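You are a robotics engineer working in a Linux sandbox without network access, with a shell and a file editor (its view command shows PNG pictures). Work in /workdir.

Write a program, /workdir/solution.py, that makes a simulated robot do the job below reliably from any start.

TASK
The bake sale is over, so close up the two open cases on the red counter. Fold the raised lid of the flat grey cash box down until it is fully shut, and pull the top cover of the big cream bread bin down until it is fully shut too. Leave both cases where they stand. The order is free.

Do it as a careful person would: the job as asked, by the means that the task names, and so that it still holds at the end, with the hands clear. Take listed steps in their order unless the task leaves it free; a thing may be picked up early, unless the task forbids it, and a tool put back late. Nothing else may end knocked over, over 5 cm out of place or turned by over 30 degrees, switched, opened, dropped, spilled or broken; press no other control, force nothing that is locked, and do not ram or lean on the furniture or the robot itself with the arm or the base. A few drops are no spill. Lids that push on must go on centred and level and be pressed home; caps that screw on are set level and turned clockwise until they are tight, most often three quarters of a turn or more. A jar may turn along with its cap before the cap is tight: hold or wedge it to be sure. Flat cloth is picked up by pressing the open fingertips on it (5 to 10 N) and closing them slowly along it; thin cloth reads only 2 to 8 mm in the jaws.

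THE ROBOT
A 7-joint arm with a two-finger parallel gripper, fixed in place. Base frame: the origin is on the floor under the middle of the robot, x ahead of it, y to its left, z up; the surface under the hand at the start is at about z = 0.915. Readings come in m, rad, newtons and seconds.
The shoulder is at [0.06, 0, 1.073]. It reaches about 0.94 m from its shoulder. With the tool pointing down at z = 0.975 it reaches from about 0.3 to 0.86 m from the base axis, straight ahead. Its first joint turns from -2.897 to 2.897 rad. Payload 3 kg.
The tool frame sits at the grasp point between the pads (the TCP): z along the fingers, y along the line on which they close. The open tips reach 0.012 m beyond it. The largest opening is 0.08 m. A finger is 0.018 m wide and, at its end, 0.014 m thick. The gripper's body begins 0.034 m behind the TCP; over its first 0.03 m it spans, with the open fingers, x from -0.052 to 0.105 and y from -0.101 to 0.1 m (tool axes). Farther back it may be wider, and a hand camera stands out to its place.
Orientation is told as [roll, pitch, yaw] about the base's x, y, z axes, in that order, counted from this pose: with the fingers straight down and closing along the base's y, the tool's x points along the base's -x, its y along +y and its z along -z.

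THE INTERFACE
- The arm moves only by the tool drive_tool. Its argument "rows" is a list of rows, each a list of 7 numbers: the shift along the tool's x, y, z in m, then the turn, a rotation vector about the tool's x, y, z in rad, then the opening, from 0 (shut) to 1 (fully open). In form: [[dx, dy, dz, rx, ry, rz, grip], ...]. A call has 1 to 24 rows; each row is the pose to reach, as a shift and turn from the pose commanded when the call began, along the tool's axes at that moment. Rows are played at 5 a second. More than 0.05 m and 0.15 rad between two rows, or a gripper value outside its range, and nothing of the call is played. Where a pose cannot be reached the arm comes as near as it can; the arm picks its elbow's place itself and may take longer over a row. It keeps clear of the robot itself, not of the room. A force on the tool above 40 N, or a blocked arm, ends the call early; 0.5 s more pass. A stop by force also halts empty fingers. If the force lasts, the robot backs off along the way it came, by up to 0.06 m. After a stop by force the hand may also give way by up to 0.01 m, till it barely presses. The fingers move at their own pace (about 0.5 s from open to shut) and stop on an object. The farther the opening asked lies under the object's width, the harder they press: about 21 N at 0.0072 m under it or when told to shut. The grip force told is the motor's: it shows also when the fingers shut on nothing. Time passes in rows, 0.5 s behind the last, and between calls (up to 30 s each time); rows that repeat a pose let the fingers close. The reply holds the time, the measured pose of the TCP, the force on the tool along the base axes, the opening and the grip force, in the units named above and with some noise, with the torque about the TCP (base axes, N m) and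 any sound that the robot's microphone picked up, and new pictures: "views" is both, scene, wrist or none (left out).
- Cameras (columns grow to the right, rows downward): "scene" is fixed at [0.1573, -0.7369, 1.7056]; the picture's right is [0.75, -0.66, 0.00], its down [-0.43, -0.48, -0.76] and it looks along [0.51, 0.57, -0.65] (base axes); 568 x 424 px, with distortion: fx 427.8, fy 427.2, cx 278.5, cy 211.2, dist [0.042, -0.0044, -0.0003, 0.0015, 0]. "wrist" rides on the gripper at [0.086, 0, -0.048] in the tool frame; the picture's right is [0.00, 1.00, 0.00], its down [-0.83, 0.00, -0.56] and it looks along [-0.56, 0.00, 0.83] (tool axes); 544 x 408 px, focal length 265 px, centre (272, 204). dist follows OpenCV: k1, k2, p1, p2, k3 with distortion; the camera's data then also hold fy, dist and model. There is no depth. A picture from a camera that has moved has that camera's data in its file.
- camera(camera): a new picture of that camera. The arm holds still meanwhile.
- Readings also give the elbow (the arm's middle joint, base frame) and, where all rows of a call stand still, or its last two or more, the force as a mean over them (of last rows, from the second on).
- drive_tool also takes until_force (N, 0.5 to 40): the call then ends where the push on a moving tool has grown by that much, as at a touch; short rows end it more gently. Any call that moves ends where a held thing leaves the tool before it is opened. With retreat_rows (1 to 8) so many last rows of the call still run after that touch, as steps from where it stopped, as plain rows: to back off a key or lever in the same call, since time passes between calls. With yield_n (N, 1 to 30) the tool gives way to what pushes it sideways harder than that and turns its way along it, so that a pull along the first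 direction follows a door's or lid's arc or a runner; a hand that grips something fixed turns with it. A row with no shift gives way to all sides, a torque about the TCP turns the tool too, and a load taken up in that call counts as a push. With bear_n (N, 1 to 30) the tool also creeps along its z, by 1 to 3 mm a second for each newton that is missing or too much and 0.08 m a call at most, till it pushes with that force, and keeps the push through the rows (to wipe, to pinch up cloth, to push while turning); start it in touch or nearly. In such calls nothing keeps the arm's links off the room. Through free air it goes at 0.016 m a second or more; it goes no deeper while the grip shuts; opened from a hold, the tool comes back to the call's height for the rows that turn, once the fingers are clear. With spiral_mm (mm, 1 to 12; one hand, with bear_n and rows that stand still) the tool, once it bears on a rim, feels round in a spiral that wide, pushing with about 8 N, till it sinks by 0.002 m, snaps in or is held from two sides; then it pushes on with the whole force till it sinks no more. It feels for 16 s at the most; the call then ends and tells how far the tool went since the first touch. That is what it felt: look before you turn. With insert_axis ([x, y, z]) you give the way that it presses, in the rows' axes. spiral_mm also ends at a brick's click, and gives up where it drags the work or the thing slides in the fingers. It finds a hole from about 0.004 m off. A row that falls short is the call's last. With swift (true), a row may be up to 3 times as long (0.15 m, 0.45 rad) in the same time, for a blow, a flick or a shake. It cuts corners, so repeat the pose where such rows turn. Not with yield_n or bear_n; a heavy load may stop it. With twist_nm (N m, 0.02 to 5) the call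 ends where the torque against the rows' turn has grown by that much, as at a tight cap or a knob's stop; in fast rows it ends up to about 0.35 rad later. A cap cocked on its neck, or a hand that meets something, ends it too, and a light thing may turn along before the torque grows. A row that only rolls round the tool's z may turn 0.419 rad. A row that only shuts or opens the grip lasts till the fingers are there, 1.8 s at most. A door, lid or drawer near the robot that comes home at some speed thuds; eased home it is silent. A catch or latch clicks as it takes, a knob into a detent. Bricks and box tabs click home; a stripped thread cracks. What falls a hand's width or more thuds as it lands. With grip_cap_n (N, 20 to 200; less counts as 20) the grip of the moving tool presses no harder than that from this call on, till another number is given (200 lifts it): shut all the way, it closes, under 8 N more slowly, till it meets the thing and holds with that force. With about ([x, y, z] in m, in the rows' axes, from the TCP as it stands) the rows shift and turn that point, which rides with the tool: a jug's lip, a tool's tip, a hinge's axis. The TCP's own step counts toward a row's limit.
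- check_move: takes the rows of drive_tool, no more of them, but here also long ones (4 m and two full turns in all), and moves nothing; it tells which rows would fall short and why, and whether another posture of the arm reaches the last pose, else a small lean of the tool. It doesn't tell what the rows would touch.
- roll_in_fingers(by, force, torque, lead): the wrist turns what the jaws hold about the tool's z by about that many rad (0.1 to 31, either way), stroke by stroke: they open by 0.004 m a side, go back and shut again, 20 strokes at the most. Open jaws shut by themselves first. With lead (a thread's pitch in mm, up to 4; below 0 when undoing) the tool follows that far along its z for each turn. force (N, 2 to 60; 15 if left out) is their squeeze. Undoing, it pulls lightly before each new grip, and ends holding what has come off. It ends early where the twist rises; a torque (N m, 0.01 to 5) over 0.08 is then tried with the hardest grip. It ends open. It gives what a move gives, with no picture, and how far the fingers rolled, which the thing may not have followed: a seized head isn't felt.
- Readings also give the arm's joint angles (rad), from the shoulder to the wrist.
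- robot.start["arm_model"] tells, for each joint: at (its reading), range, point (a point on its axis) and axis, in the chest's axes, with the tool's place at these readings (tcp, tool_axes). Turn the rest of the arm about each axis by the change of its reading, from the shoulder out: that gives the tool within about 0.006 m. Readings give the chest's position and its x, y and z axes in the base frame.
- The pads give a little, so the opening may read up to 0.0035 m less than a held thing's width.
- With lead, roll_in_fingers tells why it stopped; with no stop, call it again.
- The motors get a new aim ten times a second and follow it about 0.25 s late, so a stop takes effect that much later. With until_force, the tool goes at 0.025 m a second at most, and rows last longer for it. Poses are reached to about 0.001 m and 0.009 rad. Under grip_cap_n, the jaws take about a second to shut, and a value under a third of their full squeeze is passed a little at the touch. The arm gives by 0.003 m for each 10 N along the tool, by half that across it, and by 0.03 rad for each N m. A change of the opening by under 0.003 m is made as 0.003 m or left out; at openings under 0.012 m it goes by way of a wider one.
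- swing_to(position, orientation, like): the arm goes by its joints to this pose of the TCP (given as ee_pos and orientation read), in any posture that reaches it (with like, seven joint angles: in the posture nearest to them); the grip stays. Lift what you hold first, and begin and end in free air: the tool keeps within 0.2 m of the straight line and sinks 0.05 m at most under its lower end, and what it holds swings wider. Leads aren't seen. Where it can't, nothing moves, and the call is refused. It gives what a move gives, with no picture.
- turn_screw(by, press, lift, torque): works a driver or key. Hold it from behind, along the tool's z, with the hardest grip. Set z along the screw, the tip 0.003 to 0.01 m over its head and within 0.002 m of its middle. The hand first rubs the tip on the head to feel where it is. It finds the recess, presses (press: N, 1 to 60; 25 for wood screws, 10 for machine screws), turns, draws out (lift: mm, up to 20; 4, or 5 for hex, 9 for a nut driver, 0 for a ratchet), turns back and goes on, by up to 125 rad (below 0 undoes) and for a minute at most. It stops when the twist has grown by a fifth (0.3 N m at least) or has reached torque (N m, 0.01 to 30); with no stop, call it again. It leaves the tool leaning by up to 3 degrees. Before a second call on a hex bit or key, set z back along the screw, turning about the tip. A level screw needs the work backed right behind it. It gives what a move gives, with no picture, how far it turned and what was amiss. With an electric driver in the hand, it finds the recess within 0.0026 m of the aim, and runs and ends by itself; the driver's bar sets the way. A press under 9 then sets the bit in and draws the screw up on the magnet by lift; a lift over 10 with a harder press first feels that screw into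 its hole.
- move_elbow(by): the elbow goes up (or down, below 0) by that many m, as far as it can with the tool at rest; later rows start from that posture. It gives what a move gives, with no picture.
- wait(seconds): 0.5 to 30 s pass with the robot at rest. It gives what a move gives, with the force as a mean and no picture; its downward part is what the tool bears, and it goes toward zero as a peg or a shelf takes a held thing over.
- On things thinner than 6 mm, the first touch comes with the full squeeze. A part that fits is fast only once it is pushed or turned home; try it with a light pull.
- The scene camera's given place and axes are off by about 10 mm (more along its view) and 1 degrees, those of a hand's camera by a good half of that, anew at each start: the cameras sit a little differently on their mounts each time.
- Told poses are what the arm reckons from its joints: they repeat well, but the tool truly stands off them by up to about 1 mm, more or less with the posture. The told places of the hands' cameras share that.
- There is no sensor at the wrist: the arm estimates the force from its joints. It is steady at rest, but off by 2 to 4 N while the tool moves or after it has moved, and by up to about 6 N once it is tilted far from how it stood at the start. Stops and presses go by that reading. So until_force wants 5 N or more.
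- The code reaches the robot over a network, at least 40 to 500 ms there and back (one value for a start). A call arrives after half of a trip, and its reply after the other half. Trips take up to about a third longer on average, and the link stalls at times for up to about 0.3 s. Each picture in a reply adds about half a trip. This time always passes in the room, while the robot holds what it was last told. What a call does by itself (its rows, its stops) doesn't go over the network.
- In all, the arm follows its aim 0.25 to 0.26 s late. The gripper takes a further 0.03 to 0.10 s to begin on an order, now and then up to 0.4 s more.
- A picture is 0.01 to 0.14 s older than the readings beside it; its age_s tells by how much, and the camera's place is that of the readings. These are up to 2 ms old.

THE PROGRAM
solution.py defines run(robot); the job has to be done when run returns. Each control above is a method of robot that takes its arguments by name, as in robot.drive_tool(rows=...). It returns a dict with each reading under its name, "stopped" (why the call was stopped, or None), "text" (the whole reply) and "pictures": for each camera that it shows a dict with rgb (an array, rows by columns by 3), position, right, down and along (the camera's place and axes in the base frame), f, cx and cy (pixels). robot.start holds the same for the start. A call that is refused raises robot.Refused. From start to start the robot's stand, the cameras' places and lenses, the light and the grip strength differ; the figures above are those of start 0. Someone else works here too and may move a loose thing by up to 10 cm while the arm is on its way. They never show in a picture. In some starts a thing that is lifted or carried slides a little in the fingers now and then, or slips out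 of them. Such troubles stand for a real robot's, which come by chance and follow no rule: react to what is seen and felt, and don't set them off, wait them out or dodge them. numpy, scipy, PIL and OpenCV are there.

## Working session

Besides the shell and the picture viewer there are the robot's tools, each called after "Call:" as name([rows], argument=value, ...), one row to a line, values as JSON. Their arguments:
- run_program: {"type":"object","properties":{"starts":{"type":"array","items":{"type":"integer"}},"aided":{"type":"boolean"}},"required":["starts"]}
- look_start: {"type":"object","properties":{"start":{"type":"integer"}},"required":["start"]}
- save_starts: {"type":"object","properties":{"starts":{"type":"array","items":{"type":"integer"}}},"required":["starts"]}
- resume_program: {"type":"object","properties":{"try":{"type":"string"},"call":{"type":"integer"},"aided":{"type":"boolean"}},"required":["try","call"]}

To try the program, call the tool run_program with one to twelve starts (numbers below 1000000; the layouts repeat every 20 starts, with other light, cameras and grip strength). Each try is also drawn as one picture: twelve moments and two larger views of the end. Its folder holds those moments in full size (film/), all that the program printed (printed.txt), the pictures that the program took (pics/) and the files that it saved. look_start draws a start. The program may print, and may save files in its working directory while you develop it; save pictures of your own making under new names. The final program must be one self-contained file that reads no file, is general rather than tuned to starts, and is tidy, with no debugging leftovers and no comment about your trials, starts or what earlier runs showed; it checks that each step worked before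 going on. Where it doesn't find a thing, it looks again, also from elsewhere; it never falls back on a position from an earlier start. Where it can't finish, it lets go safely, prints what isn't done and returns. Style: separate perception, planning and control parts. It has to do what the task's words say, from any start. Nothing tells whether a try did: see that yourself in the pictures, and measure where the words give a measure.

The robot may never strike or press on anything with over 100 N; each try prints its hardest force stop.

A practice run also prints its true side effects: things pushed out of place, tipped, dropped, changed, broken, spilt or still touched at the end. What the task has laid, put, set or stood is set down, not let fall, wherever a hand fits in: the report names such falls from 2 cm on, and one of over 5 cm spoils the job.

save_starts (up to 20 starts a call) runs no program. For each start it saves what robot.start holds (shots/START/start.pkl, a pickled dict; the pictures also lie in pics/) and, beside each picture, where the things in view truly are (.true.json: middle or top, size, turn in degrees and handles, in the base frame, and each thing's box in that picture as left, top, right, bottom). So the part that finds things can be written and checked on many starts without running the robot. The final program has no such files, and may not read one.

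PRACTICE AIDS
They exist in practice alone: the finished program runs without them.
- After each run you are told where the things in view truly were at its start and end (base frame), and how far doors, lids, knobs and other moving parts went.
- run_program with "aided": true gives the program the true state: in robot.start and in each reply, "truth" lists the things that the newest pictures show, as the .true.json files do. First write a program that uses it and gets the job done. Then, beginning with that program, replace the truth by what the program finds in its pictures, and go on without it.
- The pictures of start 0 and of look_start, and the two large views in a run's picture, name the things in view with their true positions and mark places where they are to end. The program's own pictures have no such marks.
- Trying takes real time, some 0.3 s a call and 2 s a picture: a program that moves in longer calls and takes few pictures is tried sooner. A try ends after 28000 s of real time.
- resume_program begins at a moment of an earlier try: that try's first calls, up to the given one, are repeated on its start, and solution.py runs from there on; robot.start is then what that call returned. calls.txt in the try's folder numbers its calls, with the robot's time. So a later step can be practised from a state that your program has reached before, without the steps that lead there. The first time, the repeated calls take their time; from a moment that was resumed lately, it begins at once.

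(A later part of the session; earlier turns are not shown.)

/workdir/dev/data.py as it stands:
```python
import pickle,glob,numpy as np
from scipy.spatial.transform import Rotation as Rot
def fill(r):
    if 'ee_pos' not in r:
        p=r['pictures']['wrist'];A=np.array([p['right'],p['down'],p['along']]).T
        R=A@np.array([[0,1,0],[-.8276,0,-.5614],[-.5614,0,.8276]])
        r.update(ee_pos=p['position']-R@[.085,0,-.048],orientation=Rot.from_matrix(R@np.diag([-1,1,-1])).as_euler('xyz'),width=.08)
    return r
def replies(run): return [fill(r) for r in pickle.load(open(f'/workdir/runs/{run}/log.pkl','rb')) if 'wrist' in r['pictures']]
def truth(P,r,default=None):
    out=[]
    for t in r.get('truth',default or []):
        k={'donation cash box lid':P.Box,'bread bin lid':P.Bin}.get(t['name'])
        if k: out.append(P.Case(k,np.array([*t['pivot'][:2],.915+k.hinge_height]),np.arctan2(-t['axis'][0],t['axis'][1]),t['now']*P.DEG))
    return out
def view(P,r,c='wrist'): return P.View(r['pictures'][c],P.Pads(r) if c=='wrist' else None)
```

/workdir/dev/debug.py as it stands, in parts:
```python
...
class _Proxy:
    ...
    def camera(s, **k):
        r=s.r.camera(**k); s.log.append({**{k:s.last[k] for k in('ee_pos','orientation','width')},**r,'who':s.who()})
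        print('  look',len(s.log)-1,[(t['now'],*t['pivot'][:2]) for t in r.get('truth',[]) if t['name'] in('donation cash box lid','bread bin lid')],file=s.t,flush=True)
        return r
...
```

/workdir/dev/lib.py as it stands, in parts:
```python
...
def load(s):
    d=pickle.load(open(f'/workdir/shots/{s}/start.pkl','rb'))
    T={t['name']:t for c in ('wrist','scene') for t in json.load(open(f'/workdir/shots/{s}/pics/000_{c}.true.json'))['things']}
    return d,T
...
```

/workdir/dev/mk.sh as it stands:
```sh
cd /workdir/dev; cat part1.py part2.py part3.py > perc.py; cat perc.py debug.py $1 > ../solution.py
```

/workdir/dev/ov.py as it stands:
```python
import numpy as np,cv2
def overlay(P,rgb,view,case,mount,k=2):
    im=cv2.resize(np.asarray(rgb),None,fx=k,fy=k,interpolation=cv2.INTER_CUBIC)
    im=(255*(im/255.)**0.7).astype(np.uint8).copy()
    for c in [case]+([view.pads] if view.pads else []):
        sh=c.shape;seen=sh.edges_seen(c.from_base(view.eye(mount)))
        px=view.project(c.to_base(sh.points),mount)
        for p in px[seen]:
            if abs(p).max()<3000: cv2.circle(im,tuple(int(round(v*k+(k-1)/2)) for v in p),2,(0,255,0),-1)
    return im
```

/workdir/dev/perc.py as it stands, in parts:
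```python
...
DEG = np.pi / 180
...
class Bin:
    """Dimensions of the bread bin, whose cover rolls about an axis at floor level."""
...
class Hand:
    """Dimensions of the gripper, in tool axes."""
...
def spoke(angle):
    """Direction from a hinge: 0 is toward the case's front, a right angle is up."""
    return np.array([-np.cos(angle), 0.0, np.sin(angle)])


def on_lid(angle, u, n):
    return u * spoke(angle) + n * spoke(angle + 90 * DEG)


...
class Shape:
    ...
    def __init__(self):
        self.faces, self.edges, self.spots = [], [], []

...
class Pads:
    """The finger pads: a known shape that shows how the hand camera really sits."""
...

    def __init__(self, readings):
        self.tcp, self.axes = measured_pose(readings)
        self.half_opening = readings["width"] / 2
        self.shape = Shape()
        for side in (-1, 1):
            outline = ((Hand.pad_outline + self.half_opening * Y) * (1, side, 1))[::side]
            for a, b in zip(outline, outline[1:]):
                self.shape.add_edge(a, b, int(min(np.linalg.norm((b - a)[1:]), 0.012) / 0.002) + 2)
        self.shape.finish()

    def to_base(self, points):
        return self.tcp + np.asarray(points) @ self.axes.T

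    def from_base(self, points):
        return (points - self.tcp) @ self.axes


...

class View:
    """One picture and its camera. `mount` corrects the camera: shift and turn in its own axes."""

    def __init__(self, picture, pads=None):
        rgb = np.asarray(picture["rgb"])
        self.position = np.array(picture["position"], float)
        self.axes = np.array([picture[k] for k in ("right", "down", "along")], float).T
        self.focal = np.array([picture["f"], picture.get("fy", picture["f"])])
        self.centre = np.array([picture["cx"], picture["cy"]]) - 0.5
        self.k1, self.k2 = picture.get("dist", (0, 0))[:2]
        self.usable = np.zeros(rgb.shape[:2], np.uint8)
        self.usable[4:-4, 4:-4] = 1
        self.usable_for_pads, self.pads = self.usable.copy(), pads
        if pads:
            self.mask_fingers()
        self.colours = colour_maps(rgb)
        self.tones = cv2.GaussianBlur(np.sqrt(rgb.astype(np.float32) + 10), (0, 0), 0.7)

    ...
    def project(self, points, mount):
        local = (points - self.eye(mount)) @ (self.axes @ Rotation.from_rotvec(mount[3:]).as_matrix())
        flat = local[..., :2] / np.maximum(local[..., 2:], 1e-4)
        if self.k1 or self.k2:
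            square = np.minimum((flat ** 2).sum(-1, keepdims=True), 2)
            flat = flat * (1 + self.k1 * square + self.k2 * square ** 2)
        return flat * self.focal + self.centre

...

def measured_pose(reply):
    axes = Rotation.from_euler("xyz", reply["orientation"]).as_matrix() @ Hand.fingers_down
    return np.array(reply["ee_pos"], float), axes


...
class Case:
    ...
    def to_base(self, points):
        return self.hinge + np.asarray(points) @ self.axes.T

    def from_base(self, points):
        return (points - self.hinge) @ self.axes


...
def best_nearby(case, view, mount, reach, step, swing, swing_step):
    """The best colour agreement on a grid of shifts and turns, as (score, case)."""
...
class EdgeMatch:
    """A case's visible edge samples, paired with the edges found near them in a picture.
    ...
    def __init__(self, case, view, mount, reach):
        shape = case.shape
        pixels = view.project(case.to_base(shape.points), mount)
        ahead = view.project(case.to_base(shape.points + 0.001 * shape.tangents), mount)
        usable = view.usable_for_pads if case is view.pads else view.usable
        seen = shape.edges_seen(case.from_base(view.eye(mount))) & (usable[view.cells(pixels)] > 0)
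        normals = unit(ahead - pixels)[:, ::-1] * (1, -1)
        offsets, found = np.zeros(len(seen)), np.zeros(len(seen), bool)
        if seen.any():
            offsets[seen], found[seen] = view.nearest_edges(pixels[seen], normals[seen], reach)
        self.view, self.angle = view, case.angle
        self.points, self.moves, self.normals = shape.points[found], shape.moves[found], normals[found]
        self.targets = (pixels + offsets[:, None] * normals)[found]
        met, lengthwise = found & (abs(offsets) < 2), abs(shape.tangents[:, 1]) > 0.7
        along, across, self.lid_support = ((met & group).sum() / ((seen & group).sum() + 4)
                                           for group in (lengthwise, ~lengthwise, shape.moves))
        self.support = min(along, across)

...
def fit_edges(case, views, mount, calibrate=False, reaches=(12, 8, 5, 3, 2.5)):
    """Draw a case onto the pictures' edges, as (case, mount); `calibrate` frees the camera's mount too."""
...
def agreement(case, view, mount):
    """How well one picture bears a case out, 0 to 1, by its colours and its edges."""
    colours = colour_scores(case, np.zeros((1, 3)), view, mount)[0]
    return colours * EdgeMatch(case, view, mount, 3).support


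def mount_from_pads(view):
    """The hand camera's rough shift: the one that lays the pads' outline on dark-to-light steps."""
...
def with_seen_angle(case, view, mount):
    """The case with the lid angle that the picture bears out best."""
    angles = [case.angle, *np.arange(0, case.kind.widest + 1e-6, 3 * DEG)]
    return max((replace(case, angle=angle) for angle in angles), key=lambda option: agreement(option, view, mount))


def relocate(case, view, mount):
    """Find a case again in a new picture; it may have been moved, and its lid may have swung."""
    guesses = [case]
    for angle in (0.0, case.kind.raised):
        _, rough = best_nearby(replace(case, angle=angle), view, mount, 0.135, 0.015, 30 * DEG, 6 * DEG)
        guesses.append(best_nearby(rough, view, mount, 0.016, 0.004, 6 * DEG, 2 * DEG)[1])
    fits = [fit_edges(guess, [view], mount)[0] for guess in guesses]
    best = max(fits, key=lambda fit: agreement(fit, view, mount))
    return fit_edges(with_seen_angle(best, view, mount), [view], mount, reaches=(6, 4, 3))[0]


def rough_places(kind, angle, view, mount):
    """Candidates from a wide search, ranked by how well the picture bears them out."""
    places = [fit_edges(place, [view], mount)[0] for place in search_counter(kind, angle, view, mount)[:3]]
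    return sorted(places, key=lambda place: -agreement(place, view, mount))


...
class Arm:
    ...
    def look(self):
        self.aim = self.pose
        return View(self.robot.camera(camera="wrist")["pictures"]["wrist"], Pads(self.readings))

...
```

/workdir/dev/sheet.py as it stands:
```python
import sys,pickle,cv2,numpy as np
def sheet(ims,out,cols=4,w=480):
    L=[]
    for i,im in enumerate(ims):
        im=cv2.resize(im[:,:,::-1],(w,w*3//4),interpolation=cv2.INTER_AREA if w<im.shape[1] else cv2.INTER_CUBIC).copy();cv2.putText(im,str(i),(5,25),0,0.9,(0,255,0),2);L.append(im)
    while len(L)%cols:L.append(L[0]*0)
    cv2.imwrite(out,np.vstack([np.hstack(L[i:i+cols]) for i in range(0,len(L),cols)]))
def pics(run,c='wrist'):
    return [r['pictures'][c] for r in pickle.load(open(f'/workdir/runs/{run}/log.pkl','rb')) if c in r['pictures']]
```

```bash
cd /workdir/runs && grep -v "^let_go" 008_start29/trace.txt | sed -e 's/w 0.0[0-9]* \[[^]]*\]//' | cut -c1-120 | head -48; for s in 11 29 1 2 3 4 5 6; do echo == $s; grep -E "^seat_hook|raised|reloc|thud" 008_start$s/trace.txt | sed -e 's/w 0.0[0-9]* \[[^]]*\]//' -e 's/reloc \([a-z]*\)[a-z_]* \[.*\]/\1/' -e 's/: the force.*//' | tr '\n' ';' | tr -s ' '; echo; done
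```

```text
find 3.2 [0.417, -0.0532, 1.2148] F [-2.4, -1.6, -1.4]    
  look 1 [(102.9, 0.786, -0.1), (65.0, 0.695, -0.51)]
  reloc find [ 0.79  -0.098  0.969] 100.6 agree 0.8
survey 7.3 [0.5686, -0.0977, 1.2003] F [-0.7, -1.9, -1.9]    
  look 2 [(102.9, 0.786, -0.1), (65.0, 0.695, -0.51)]
  reloc survey [ 0.788 -0.1    0.969] 100.7 agree 0.7
survey 13.4 [0.7064, -0.1609, 1.2075] F [-3.2, -1.7, -1.0]    
  look 3 [(102.9, 0.786, -0.1), (65.0, 0.695, -0.51)]
survey 15.8 [0.7088, -0.1014, 1.1629] F [-3.1, -0.4, -0.9]    
  look 4 [(102.9, 0.786, -0.1), (65.0, 0.695, -0.51)]
survey 17.8 [0.7886, -0.1012, 1.1413] F [-2.4, -1.0, -1.5]    
  look 5 [(102.9, 0.786, -0.1), (65.0, 0.695, -0.51)]
close_case 23.3 [0.7577, -0.1001, 1.2136] F [-1.5, -1.0, -0.9]    
find 27.3 [0.417, -0.0513, 1.2137] F [-0.7, -1.6, -0.4]    
  look 6 [(102.9, 0.786, -0.1), (65.0, 0.695, -0.51)]
  reloc find [ 0.788 -0.099  0.969] 102.1 agree 0.8
survey 30.7 [0.5696, -0.1001, 1.1994] F [-1.5, -0.5, 0.0]    
  look 7 [(102.9, 0.786, -0.1), (65.0, 0.695, -0.51)]
  reloc survey [ 0.789 -0.099  0.969] 88.5 agree 0.55
survey 36.1 [0.7031, -0.1601, 1.2089] F [-2.8, -1.7, -0.9]    
  look 8 [(102.9, 0.786, -0.1), (65.0, 0.695, -0.51)]
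close_case 37.7 [0.7029, -0.1598, 1.2143] F [-1.5, -1.7, -1.6]    
find 42.7 [0.4172, -0.0521, 1.2158] F [-0.9, -2.0, 0.3]    
  look 9 [(102.9, 0.786, -0.1), (65.0, 0.695, -0.51)]
  reloc find [ 0.789 -0.099  0.969] 100.6 agree 0.81
survey 46.2 [0.5695, -0.0995, 1.2001] F [-1.7, -1.2, -0.5]    
  look 10 [(102.9, 0.786, -0.1), (65.0, 0.695, -0.51)]
  reloc survey [ 0.789 -0.1    0.969] 100.5 agree 0.6
survey 51.5 [0.7048, -0.1599, 1.2086] F [-1.6, -1.3, -1.2]    
  look 11 [(102.9, 0.786, -0.1), (65.0, 0.695, -0.51)]
survey 54.0 [0.7094, -0.1003, 1.1626] F [-1.8, -1.9, -0.7]    
  look 12 [(102.9, 0.786, -0.1), (65.0, 0.695, -0.51)]
survey 56.2 [0.7885, -0.1022, 1.14] F [-2.2, -1.6, -0.8]    
  look 13 [(102.9, 0.786, -0.1), (65.0, 0.695, -0.51)]
  survey [ 0.7852 -0.1018  0.969 ] -0.3 103.4 [-0.7  3.3  6.3 12.1 -5.5  4.7]
seat_hook 59.7 [0.8123, -0.1024, 1.1335] F [-3.5, -1.6, -1.0]  stopped in row 9: the force on the tool   
seat_hook 60.7 [0.8122, -0.1021, 1.1333] F [-4.4, -2.6, 0.7]    
seat_hook 62.2 [0.8123, -0.1001, 1.1306] F [-4.3, -0.6, -0.8]  stopped in row 3: the force on the tool   
seat_hook 63.2 [0.8119, -0.104, 1.1328] F [-1.9, -1.1, -0.2]    
seat_hook 65.3 [0.812, -0.1032, 1.1239] F [-3.1, -0.1, -1.0]  stopped in row 7: the force on the tool   
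seat_hook 67.0 [0.8108, -0.1021, 1.1336] F [-2.4, -0.6, -0.6]    
seat_hook 70.0 [0.811, -0.1026, 1.1196] F [-1.3, -1.3, 0.6]  stopped in row 11: the force on the tool  
shut_box 75.7 [0.696, -0.1005, 1.1202] F [-2.5, -1.0, -1.5]    
  look 14 [(50.7, 0.781, -0.1), (65.0, 0.695, -0.51)]
  raised? 92.7 0.13
shut_box 83.5 [0.628, -0.101, 1.0118] F [-1.6, -0.8, -1.0]   click 
shut_box 84.9 [0.6277, -0.1018, 1.062] F [-1.4, -1.9, -0.9]    
press_lid 86.9 [0.6432, -0.1012, 1.0311] F [0.0, -1.4, -0.1]    
== 11
 find 107.7 agree 0.8; survey 104.2 agree 0.81;seat_hook 17.5 [0.6089, 0.5372, 1.1338] F [-1.1, -0.1, -2.2] ;seat_hook 20.3 [0.6094, 0.5375, 1.12] F [-0.5, 0.2, -1.7] stopped in row 11; raised? 106.8 0.12; confirm 0.0 agree 0.7; find 65.0 agree 0.58; survey 65.0 agree 0.73; confirm -0.4 agree 0.5;
== 29
 find 100.6 agree 0.8; survey 100.7 agree 0.7; find 102.1 agree 0.8; survey 88.5 agree 0.55; find 100.6 agree 0.81; survey 100.5 agree 0.6;seat_hook 59.7 [0.8123, -0.1024, 1.1335] F [-3.5, -1.6, -1.0] stopped in row 9;seat_hook 60.7 [0.8122, -0.1021, 1.1333] F [-4.4, -2.6, 0.7] ;seat_hook 62.2 [0.8123, -0.1001, 1.1306] F [-4.3, -0.6, -0.8] stopped in row 3;seat_hook 63.2 [0.8119, -0.104, 1.1328] F [-1.9, -1.1, -0.2] ;seat_hook 65.3 [0.812, -0.1032, 1.1239] F [-3.1, -0.1, -1.0] stopped in row 7;seat_hook 67.0 [0.8108, -0.1021, 1.1336] F [-2.4, -0.6, -0.6] ;seat_hook 70.0 [0.811, -0.1026, 1.1196] F [-1.3, -1.3, 0.6] stopped in row 11; raised? 92.7 0.13; confirm -0.1 agree 0.7; find 65.5 agree 0.61; survey 64.3 agree 0.58; find 65.3 agree 0.61; survey 65.2 agree 0.53; confirm 0.3 agree 0.61;
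== 1
 find 104.9 agree 0.82; survey 103.6 agree 0.81;seat_hook 18.0 [0.0012, 0.8094, 1.1331] F [2.7, -0.6, -0.2] ;seat_hook 21.1 [0.0012, 0.81, 1.1196] F [3.4, -0.1, 1.9] stopped in row 12; raised? 105.0 0.16; confirm 0.4 agree 0.68; find 65.4 agree 0.62; survey 64.7 agree 0.71; confirm -0.1 agree 0.62;
== 2
 find 103.8 agree 0.8; survey 101.7 agree 0.77;seat_hook 17.2 [0.6085, 0.5368, 1.1328] F [0.8, -0.7, 0.4] ;seat_hook 19.9 [0.609, 0.5367, 1.1199] F [2.6, 0.8, 1.8] stopped in row 11; raised? 89.2 0.09; confirm -0.3 agree 0.72; find 65.6 agree 0.64; survey 65.8 agree 0.69; confirm -0.0 agree 0.61;
== 3
 find 107.9 agree 0.82; survey 104.5 agree 0.79;seat_hook 22.2 [0.81, -0.0993, 1.133] F [0.3, -1.1, 0.9] ;seat_hook 25.4 [0.8109, -0.0987, 1.1193] F [2.6, -0.7, 1.7] stopped in row 11; raised? 93.5 0.14; confirm -0.1 agree 0.71; find 64.9 agree 0.64; survey 65.6 agree 0.68; confirm 0.5 agree 0.64;
== 4
 find 103.5 agree 0.8; survey 102.4 agree 0.79;seat_hook 17.0 [0.8094, -0.0004, 1.1329] F [1.1, 0.3, 2.8] ;seat_hook 19.6 [0.8097, -0.0004, 1.1203] F [2.3, -0.4, 4.8] stopped in row 10; raised? 111.6 0.09; confirm -0.3 agree 0.72; find 65.6 agree 0.63; survey 65.2 agree 0.76; confirm 0.5 agree 0.61;
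== 5
 find 105.4 agree 0.8; survey 103.1 agree 0.78;seat_hook 20.0 [0.609, 0.5379, 1.1324] F [-0.6, -3.1, 7.4] ;seat_hook 23.1 [0.6094, 0.5385, 1.1197] F [0.4, -1.7, 7.3] stopped in row 11; raised? 104.2 0.17; confirm 0.2 agree 0.7; find 66.1 agree 0.54; survey 65.8 agree 0.6; confirm -0.3 agree 0.5;
== 6
 find 104.5 agree 0.83; survey 103.0 agree 0.82;seat_hook 16.6 [0.8095, -0.1, 1.1331] F [-3.2, 0.5, -1.6] ;seat_hook 19.3 [0.8099, -0.1004, 1.12] F [-1.0, 0.5, 2.0] stopped in row 11; raised? 137.9 0.07; confirm -0.0 agree 0.67; find 65.4 agree 0.66; survey 64.9 agree 0.73; confirm -0.3 agree 0.6;
```

```bash
cd /workdir/dev && export OMP_NUM_THREADS=1 OPENBLAS_NUM_THREADS=1 && cat > t_sv.py <<'E'
import perc as P, pickle,sys,itertools
from perc import *
from data import *
from sheet import *
from ov import overlay
np.set_printoptions(precision=2,suppress=True,linewidth=250)
def surveys(run):
    L=pickle.load(open(f'/workdir/runs/{run}/log.pkl','rb'))
    for k,g in itertools.groupby(L,lambda r:r.get('who')):
        if k=='survey':
            g=list(g);T=sum([truth(P,r) for r in g],[])
            if T: yield g,min(T,key=lambda t:abs(t.from_base(np.array(g[0]['ee_pos']))[1]))
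def tab(c): return c.to_base(on_lid(c.angle,.177,.0095) if c.kind is Box else Bin.bar_reach*spoke(c.angle+Bin.bar_lead))
if __name__=='__main__':
  ims=[]
  for run in sys.argv[1:]:
    for g,T in surveys(run):
        V=[view(P,r) for r in g];m=mount_from_pads(V[0]);c=relocate(T,V[0],m);A=[c.angle/DEG]
        for n in range(1,len(V)+1): c,m=fit_edges(c,V[:n],m,True);A.append(c.angle/DEG)
        print(run,c.kind.name[:4],'hinge',(1000*T.from_base(c.hinge))[:2].round(1),'tab',(1000*(tab(c)-tab(T))@T.axes).round(1),'yaw %.1f'%((c.yaw-T.yaw)/DEG),np.round(A,1),np.array([EdgeMatch(c,v,m,3).support for v in V]))
        ims+=[overlay(P,r['pictures']['wrist']['rgb'],v,c,m) for r,v in zip(g,V)]
  pickle.dump(ims[:20],open('/tmp/ims.pkl','wb'))
E
python3 t_sv.py 008_start29; python3 -c "
from sheet import *
I=pickle.load(open('/tmp/ims.pkl','rb'));sheet([I[i] for i in(0,1,2,3,11,12)],'/tmp/a.png',2,860)"
```

```text
008_start29 cash hinge [-0.6 -1.4] tab [ 1.1 -1.6 -0.5] yaw -0.2 [100.7 103.2 103.3 103.9 103.5] [0.94 0.82 0.81 0.29]
008_start29 cash hinge [ 0.3 -1.4] tab [-51.4  -1.4   6.8] yaw 0.0 [88.5 85.4 86. ] [0.68 0.25]
008_start29 cash hinge [-0.8 -1.8] tab [ 0.7 -2.1 -0.5] yaw -0.3 [100.5 103.3 103.8 103.7 103.4] [0.94 0.86 0.77 0.46]
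008_start29 brea hinge [11.3  9.6] tab [15.1  9.   0.9] yaw 0.7 [64.3 66.5 66.1] [0.68 0.25]
008_start29 brea hinge [0.6 0.4] tab [-1.4  0.4 -0.5] yaw 0.0 [65.2 65.  64.6 64.4] [0.85 0.89 0.71]
```

View /tmp/a.png

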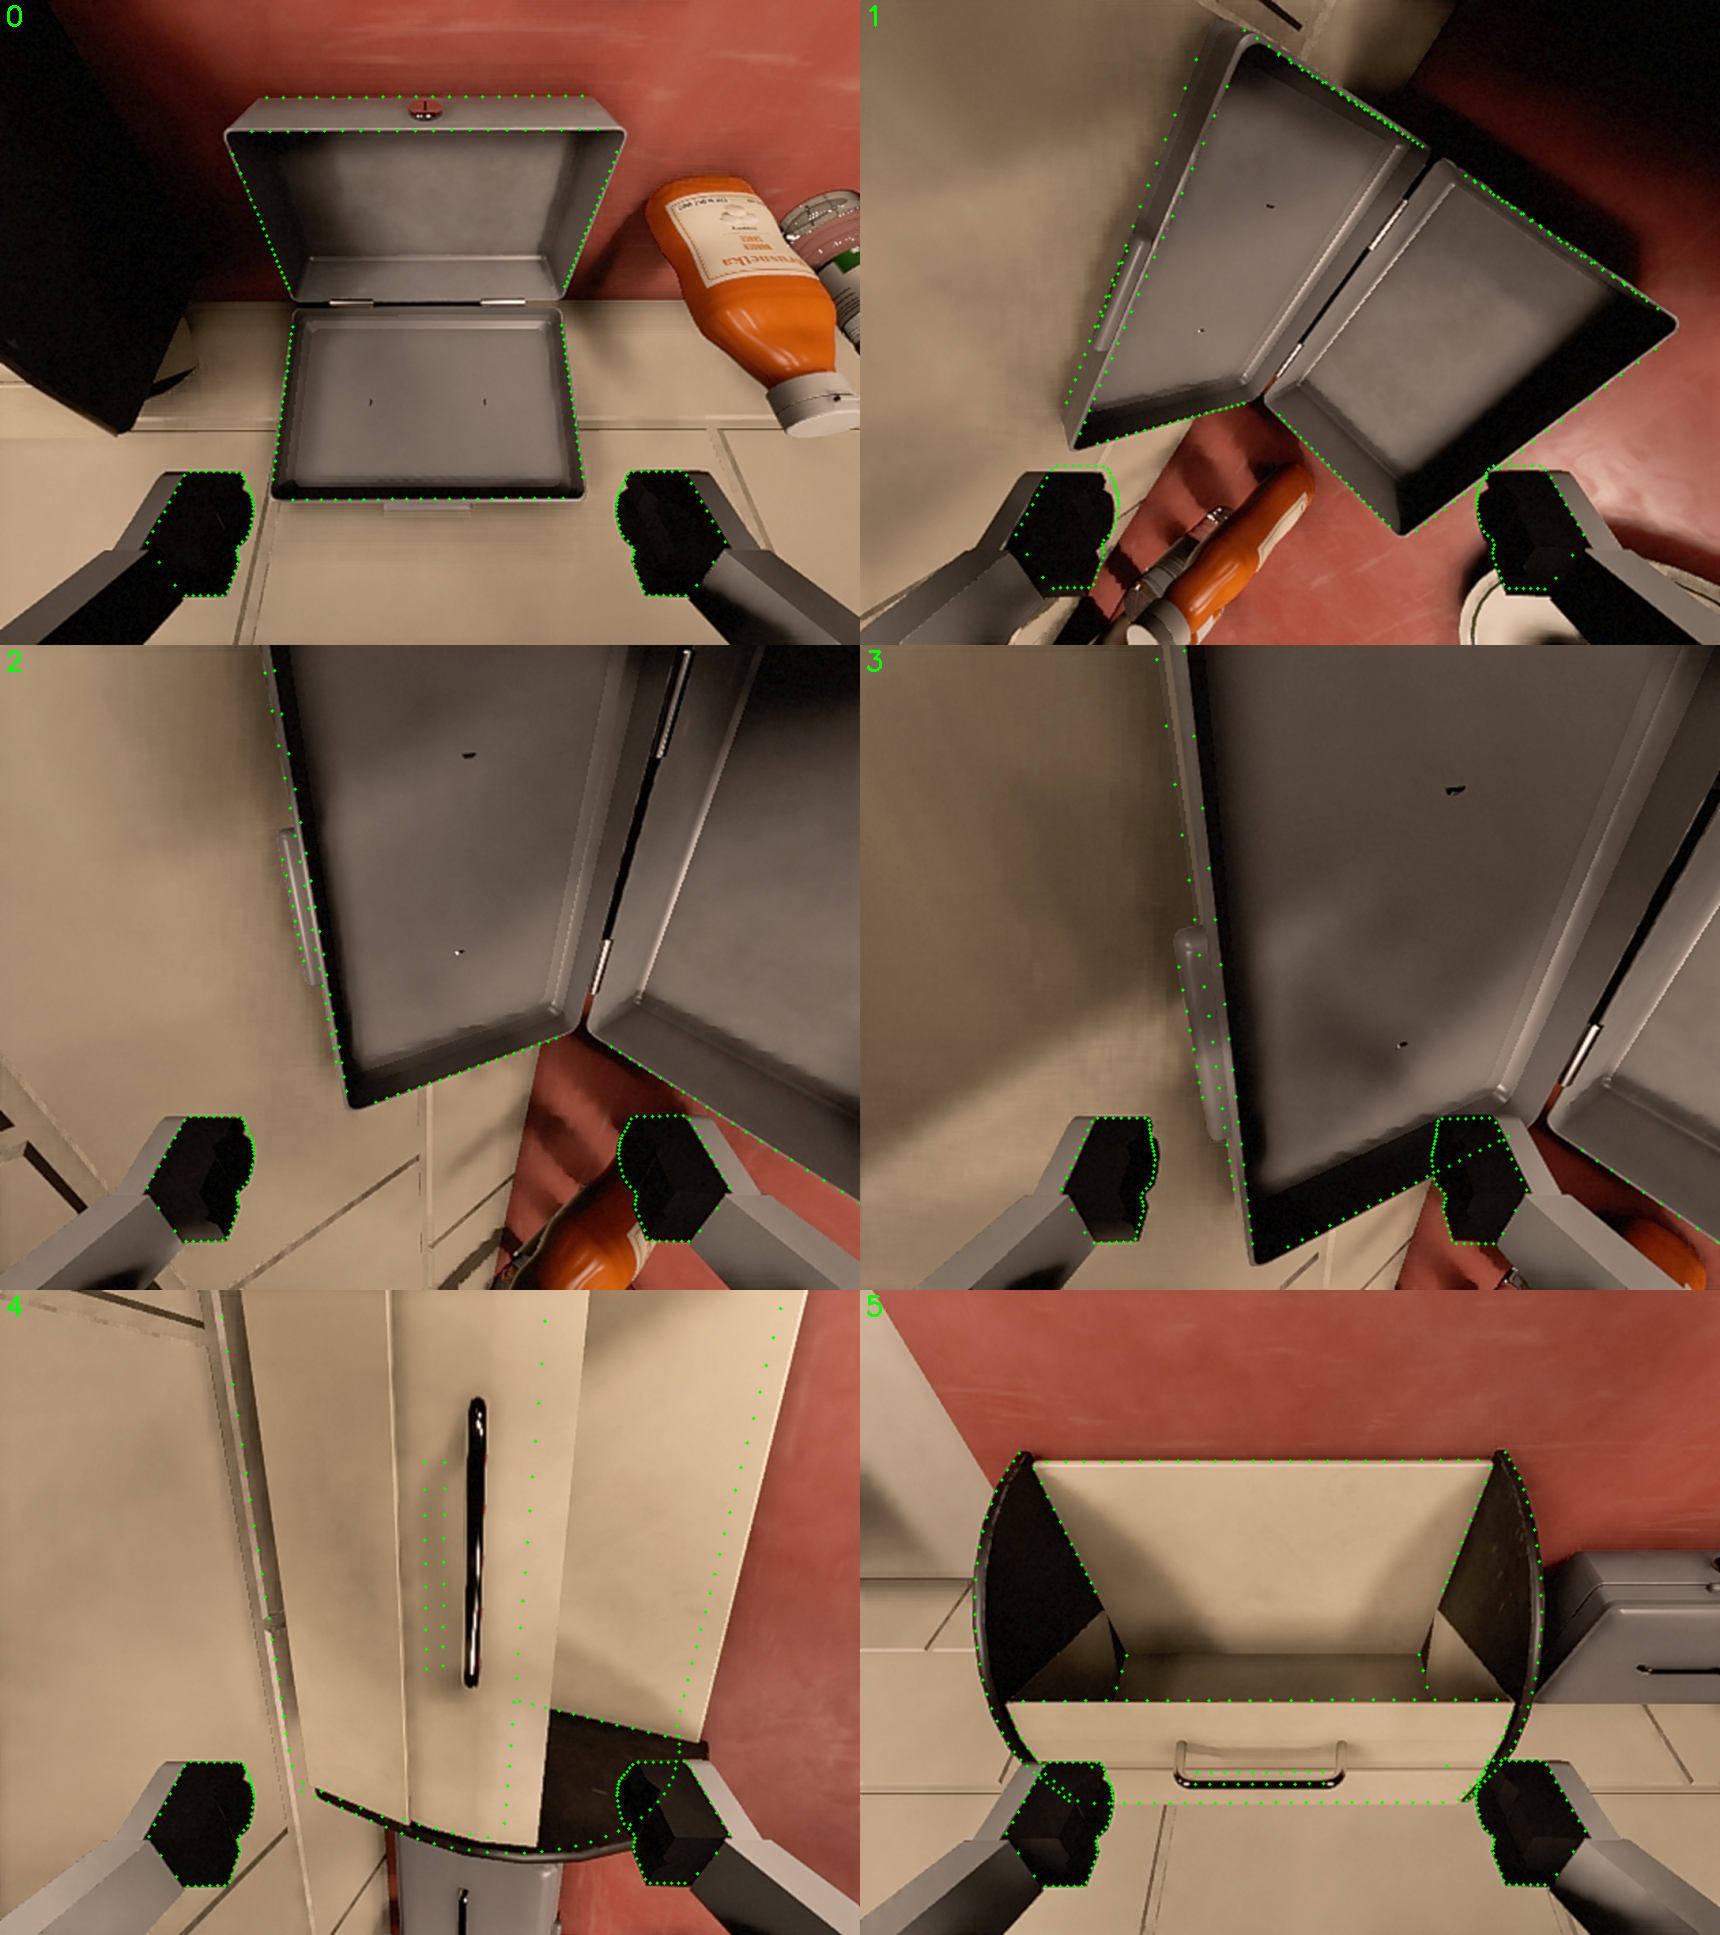

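```bash
cd /workdir/dev && export OMP_NUM_THREADS=1 OPENBLAS_NUM_THREADS=1 && python3 - <<'E'
from perc import *
import pickle
np.set_printoptions(precision=1,suppress=True,linewidth=250)
for s in (29,11,3,6):
    L=[r for r in pickle.load(open(f'/workdir/runs/008_start{s}/log.pkl','rb')) if 'wrist' in r['pictures']]
    o=[]
    for r in L:
        p=r['pictures']['wrist'];A=np.array([p[k] for k in('right','down','along')]).T;t,R=measured_pose(r)
        o.append((t-p['position'])@A)
    o=np.array(o)*1000;print(s,o[0],np.linalg.norm(o-o[0],axis=1),[r['pictures']['wrist'].get('age_s') for r in L][:6])
print(p.keys(),p['position'],p['right'])
E
```

```text
29 [-0.5 43.5 87.4] [0.  0.3 0.3 1.7 0.5 0.6 0.4 1.3 0.5 0.3 0.4 0.6 0.6 0.4 0.5 1.1 0.1 1.1 0.6 1.4 0.5 0.8 0.5 0.3] [0.034, 0.048, 0.046, 0.051, 0.029, 0.052]
11 [-0.6 43.2 87.5] [0.  0.5 1.  0.3 0.5 0.3 0.3 0.7 0.3 0.4 0.3 0.7 0.6] [0.035, 0.033, 0.035, 0.022, 0.048, 0.038]
3 [-0.8 43.3 87.8] [0.  0.4 1.  0.8 0.3 0.2 0.3 0.2 0.4 0.7 0.1 0.7 0.4] [0.096, 0.095, 0.099, 0.102, 0.096, 0.114]
6 [-0.6 43.7 87.3] [0.  0.5 0.8 0.3 0.7 0.3 1.  0.6 0.4 0.8 0.7 0.4 0.6] [0.036, 0.046, 0.047, 0.035, 0.051, 0.042]
dict_keys(['position', 'right', 'down', 'along', 'f', 'cx', 'cy', 'age_s', 'rgb']) [ 0.4 -0.5  1.2] [ 0.  1. -0.]
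```

```bash
cd /workdir/dev && export OMP_NUM_THREADS=1 OPENBLAS_NUM_THREADS=1 && python3 - <<'E'
s=open('part1.py').read()
s=s.replace('''    def __init__(self, readings):
        self.tcp, self.axes = measured_pose(readings)
        self.half_opening = readings["width"] / 2
''','''    def __init__(self, tcp, axes, opening):
        self.tcp, self.axes, self.half_opening = tcp, axes, opening / 2
''')
s=s.replace('''        self.position = np.array(picture["position"], float)
        self.axes = np.array([picture[k] for k in ("right", "down", "along")], float).T
''','''        self.position, self.axes = camera_pose(picture)
''')
a=s.index('def measured_pose')
s=s[:a].rstrip()+'\n'
s=s.replace('''class View:''','''def camera_pose(picture):
    return np.array(picture["position"], float), np.array([picture[k] for k in ("right", "down", "along")], float).T


def tool_pose(readings):
    axes = Rotation.from_euler("xyz", readings["orientation"]).as_matrix() @ Hand.fingers_down
    return np.array(readings["ee_pos"], float), axes


class View:''')
s+='''

def hand_view(picture, opening, start):
    """A picture of the hand camera; the pads have ridden along with it since the `start` readings."""
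    (eye, axes), (first_eye, first_axes) = camera_pose(picture), camera_pose(start["pictures"]["wrist"])
    first_tcp, first_tool_axes = tool_pose(start)
    turned = axes @ first_axes.T
    return View(picture, Pads(eye + turned @ (first_tcp - first_eye), turned @ first_tool_axes, opening))
'''
open('part1.py','w').write(s)

s=open('part2.py').read()
s=s.replace("(abs(offsets) < 2)","(abs(offsets) < 2 / 3 * reach)")
a=s.index('def relocate');b=s.index('def rough_places')
s=s[:a]+'''def relocate(case, view, mount, calibrate=False):
    """Find a case again in a new picture, as (case, mount); it may have moved, and its lid may have swung."""
    guesses = [case]
    for angle in (0.0, case.kind.raised):
        _, rough = best_nearby(replace(case, angle=angle), view, mount, 0.135, 0.015, 30 * DEG, 6 * DEG)
        guesses.append(best_nearby(rough, view, mount, 0.016, 0.004, 6 * DEG, 2 * DEG)[1])
    fits = [fit_edges(guess, [view], mount, calibrate) for guess in guesses]
    case, mount = max(fits, key=lambda fit: agreement(fit[0], view, fit[1]))
    return fit_edges(with_seen_angle(case, view, mount), [view], mount, calibrate, reaches=(6, 4, 3))


'''+s[b:]
open('part2.py','w').write(s)

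s=open('part3.py').read()
s=s.replace("measured_pose","tool_pose")
s=s.replace('''        return View(self.robot.camera(camera="wrist")["pictures"]["wrist"], Pads(self.readings))''','''        picture = self.robot.camera(camera="wrist")["pictures"]["wrist"]
        return hand_view(picture, self.readings["width"], self.robot.start)''')
open('part3.py','w').write(s)
E
sh mk.sh
cat > t_sv.py <<'E'
import perc as P, pickle,sys,itertools,time
from perc import *
from data import truth
from sheet import *
from ov import overlay
np.set_printoptions(precision=2,suppress=True,linewidth=250)
def log(run):
    L=pickle.load(open(f'/workdir/runs/{run}/log.pkl','rb'))
    for r in L:r['start']=L[0]
    return L
def view(r): return hand_view(r['pictures']['wrist'],r['width'],r['start'])
def surveys(run):
    for k,g in itertools.groupby(log(run),lambda r:r.get('who')):
        if k=='survey':
            g=list(g);T=sum([truth(P,r) for r in g],[])
            if T: yield g,min(T,key=lambda t:abs(t.from_base(np.array(g[0]['ee_pos']))[1]))
def tab(c): return c.to_base(on_lid(c.angle,.177,.0095) if c.kind is Box else Bin.bar_reach*spoke(c.angle+Bin.bar_lead))
if __name__=='__main__':
  ims=[]
  for run in sys.argv[1:]:
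    for g,T in surveys(run):
        t=time.process_time()
        V=[view(r) for r in g];m=mount_from_pads(V[0]);c,m=relocate(replace(T,hinge=T.hinge+(.005,.005,0)),V[0],m,True);A=[c.angle/DEG]
        for n in range(2,len(V)+1): c,m=fit_edges(c,V[:n],m,True);A.append(c.angle/DEG)
        print(run[2:].replace('start',''),c.kind.name[:4],(1000*T.from_base(c.hinge))[:2].round(1),'tab',(1000*(tab(c)-tab(T))@T.axes).round(1),np.round(A,1),np.array([EdgeMatch(c,v,m,5).support for v in V]),'%.1f'%(time.process_time()-t))
        ims+=[overlay(P,r['pictures']['wrist']['rgb'],v,c,m) for r,v in zip(g,V)]
  pickle.dump(ims[:20],open('/tmp/ims.pkl','wb'))
E
python3 t_sv.py $(cd ../runs; ls -d 008* 007*)
```

```text
7_11 cash [ 0.7 -0.3] tab [ 0.2 -0.2  0.2] [103.5 102.7 102.7 102.7] [0.95 0.78 0.86 0.71] 1.2
7_11 cash [2.3 1.6] tab [2.3 0.7 0.1] [-0.1  0. ] [0.91 0.76] 0.6
7_11 cash [1.7 1.2] tab [1.7 0.8 0.4] [0.  0.1] [0.91 0.76] 0.7
7_11 cash [1.3 0.9] tab [1.3 0.9 0.4] [-0.3  0.1] [0.91 0.74] 0.7
7_11 cash [2.5 0.9] tab [2.5 0.5 0.9] [-0.   0.3] [0.91 0.7 ] 0.6
7_11 brea [0.1 0.9] tab [-1.5  0.7 -0.4] [64.9 64.6 64.6] [0.94 0.87 0.72] 1.0
7_16 cash [1.2 1.7] tab [-0.4  1.9  0.4] [103.1 102.4 102.4 102.4] [0.95 0.85 0.86 0.69] 1.1
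7_16 brea [1.1 2.7] tab [-0.7  2.3 -0.4] [65.  64.5 64.5] [0.94 0.89 0.84] 0.8
7_29 cash [-0.8 -1.5] tab [ 1.2 -1.8 -0.6] [103.2 104.  103.9 103.6] [0.94 0.81 0.86 0.66] 1.0
7_29 brea [0.3 0.4] tab [-1.2  0.2 -0.3] [65.3 64.6 64.6] [0.95 0.86 0.73] 0.8
7_7 cash [-1.  -0.7] tab [-0.2 -0.6 -0.2] [103.7 102.5 102.6 103.2] [0.94 0.88 0.85 0.69] 0.9
7_7 brea [0.4 0.7] tab [-0.8  0.3 -0.3] [64.7 64.7 64.6] [0.94 0.89 0.83] 0.9
8_1 cash [-0.3 -0.9] tab [-0.8 -0.6  0.2] [103.5 102.5 102.7 102.7] [0.95 0.8  0.86 0.71] 1.0
8_1 brea [0.1 1.4] tab [-1.2  1.2 -0.3] [64.8 64.6 64.6] [0.93 0.88 0.87] 0.9
8_11 cash [ 0.9 -0.2] tab [0.2 0.  0.2] [103.5 102.7 102.7 102.7] [0.95 0.88 0.86 0.71] 0.9
8_11 brea [-0.2  0.9] tab [-1.8  0.8 -0.4] [65.  64.6 64.5] [0.94 0.9  0.86] 0.8
8_2 cash [ 0.2 -0.4] tab [-0.1 -0.3  0.1] [103.3 102.9 102.9 102.8] [0.94 0.86 0.85 0.69] 0.9
8_2 brea [0.6 0.4] tab [-1.6  0.2 -0.5] [65.5 64.8 64.4] [0.94 0.9  0.79] 0.8
8_29 cash [-0.7 -1.5] tab [ 0.9 -1.7 -0.5] [103.2 103.9 103.9 103.4] [0.94 0.77 0.85 0.66] 1.0
8_29 cash [-1.1 -1.6] tab [ 2.3 -1.8 -1. ] [103.2 104.1] [0.93 0.84] 0.6
8_29 cash [-0.7 -1.7] tab [ 1.3 -1.9 -0.6] [103.4 104.  104.  103.6] [0.93 0.79 0.85 0.62] 0.9
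8_29 brea [-0.2  0.2] tab [-1.9  0.1 -0.4] [65.2 64.5] [0.93 0.85] 0.8
8_29 brea [0.4 0.6] tab [-1.1  0.5 -0.4] [65.  64.5 64.5] [0.94 0.89 0.71] 0.8
8_3 cash [0.  0.3] tab [ 0.1  0.8 -0. ] [103.  102.9 102.9 102.9] [0.94 0.89 0.85 0.69] 1.0
8_3 brea [0.7 2.1] tab [-1.2  1.9 -0.4] [65.4 64.6 64.5] [0.94 0.89 0.69] 1.0
8_4 cash [-0.7 -1.8] tab [-2.4 -1.8  0.5] [103.5 102.7 102.7 102.3] [0.95 0.89 0.86 0.71] 1.0
8_4 brea [-0.6  0. ] tab [-1.8 -0.1 -0.3] [65.1 64.8 64.7] [0.94 0.89 0.85] 0.8
8_5 cash [ 0.1 -1.5] tab [-0.4 -1.3  0.2] [103.8 102.9 102.9 102.7] [0.94 0.88 0.85 0.67] 1.1
8_5 brea [0.3 0.5] tab [0.5 0.3 0.1] [65.3 65.1 65.1] [0.92 0.87 0.76] 0.8
8_6 cash [-0.4 -0.5] tab [-1.1 -0.4  0.2] [103.4 102.3 102.5 102.7] [0.95 0.78 0.86 0.71] 0.9
8_6 brea [0.  0.7] tab [-1.9  0.6 -0.5] [65.  64.6 64.4] [0.94 0.89 0.82] 0.9
```

```bash
cd /workdir/dev && export OMP_NUM_THREADS=1 OPENBLAS_NUM_THREADS=1 && cat > t_zoom.py <<'E'
from t_sv import *
rows=[]
for run in('008_start4','008_start3','007_start29'):
    g,T=next(surveys(run))
    V=[view(r) for r in g];m=mount_from_pads(V[0]);c,m=relocate(replace(T,hinge=T.hinge+(.005,.005,0)),V[0],m,True)
    for n in range(2,len(V)+1): c,m=fit_edges(c,V[:n],m,True)
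    row=[]
    for r,v in zip(g[1:],V[1:]):
        im=overlay(P,r['pictures']['wrist']['rgb'],v,c,m,4);im=np.pad(im,((300,300),(300,300),(0,0)));u,w=(v.project(tab(c),m)*4+300).astype(int)
        row.append(im[w-330:w+170,u-220:u+220])
    rows.append(np.hstack(row))
cv2.imwrite('/tmp/a.png',np.vstack(rows)[:,:,::-1])
E
python3 t_zoom.py
```

```text
(no output)
```

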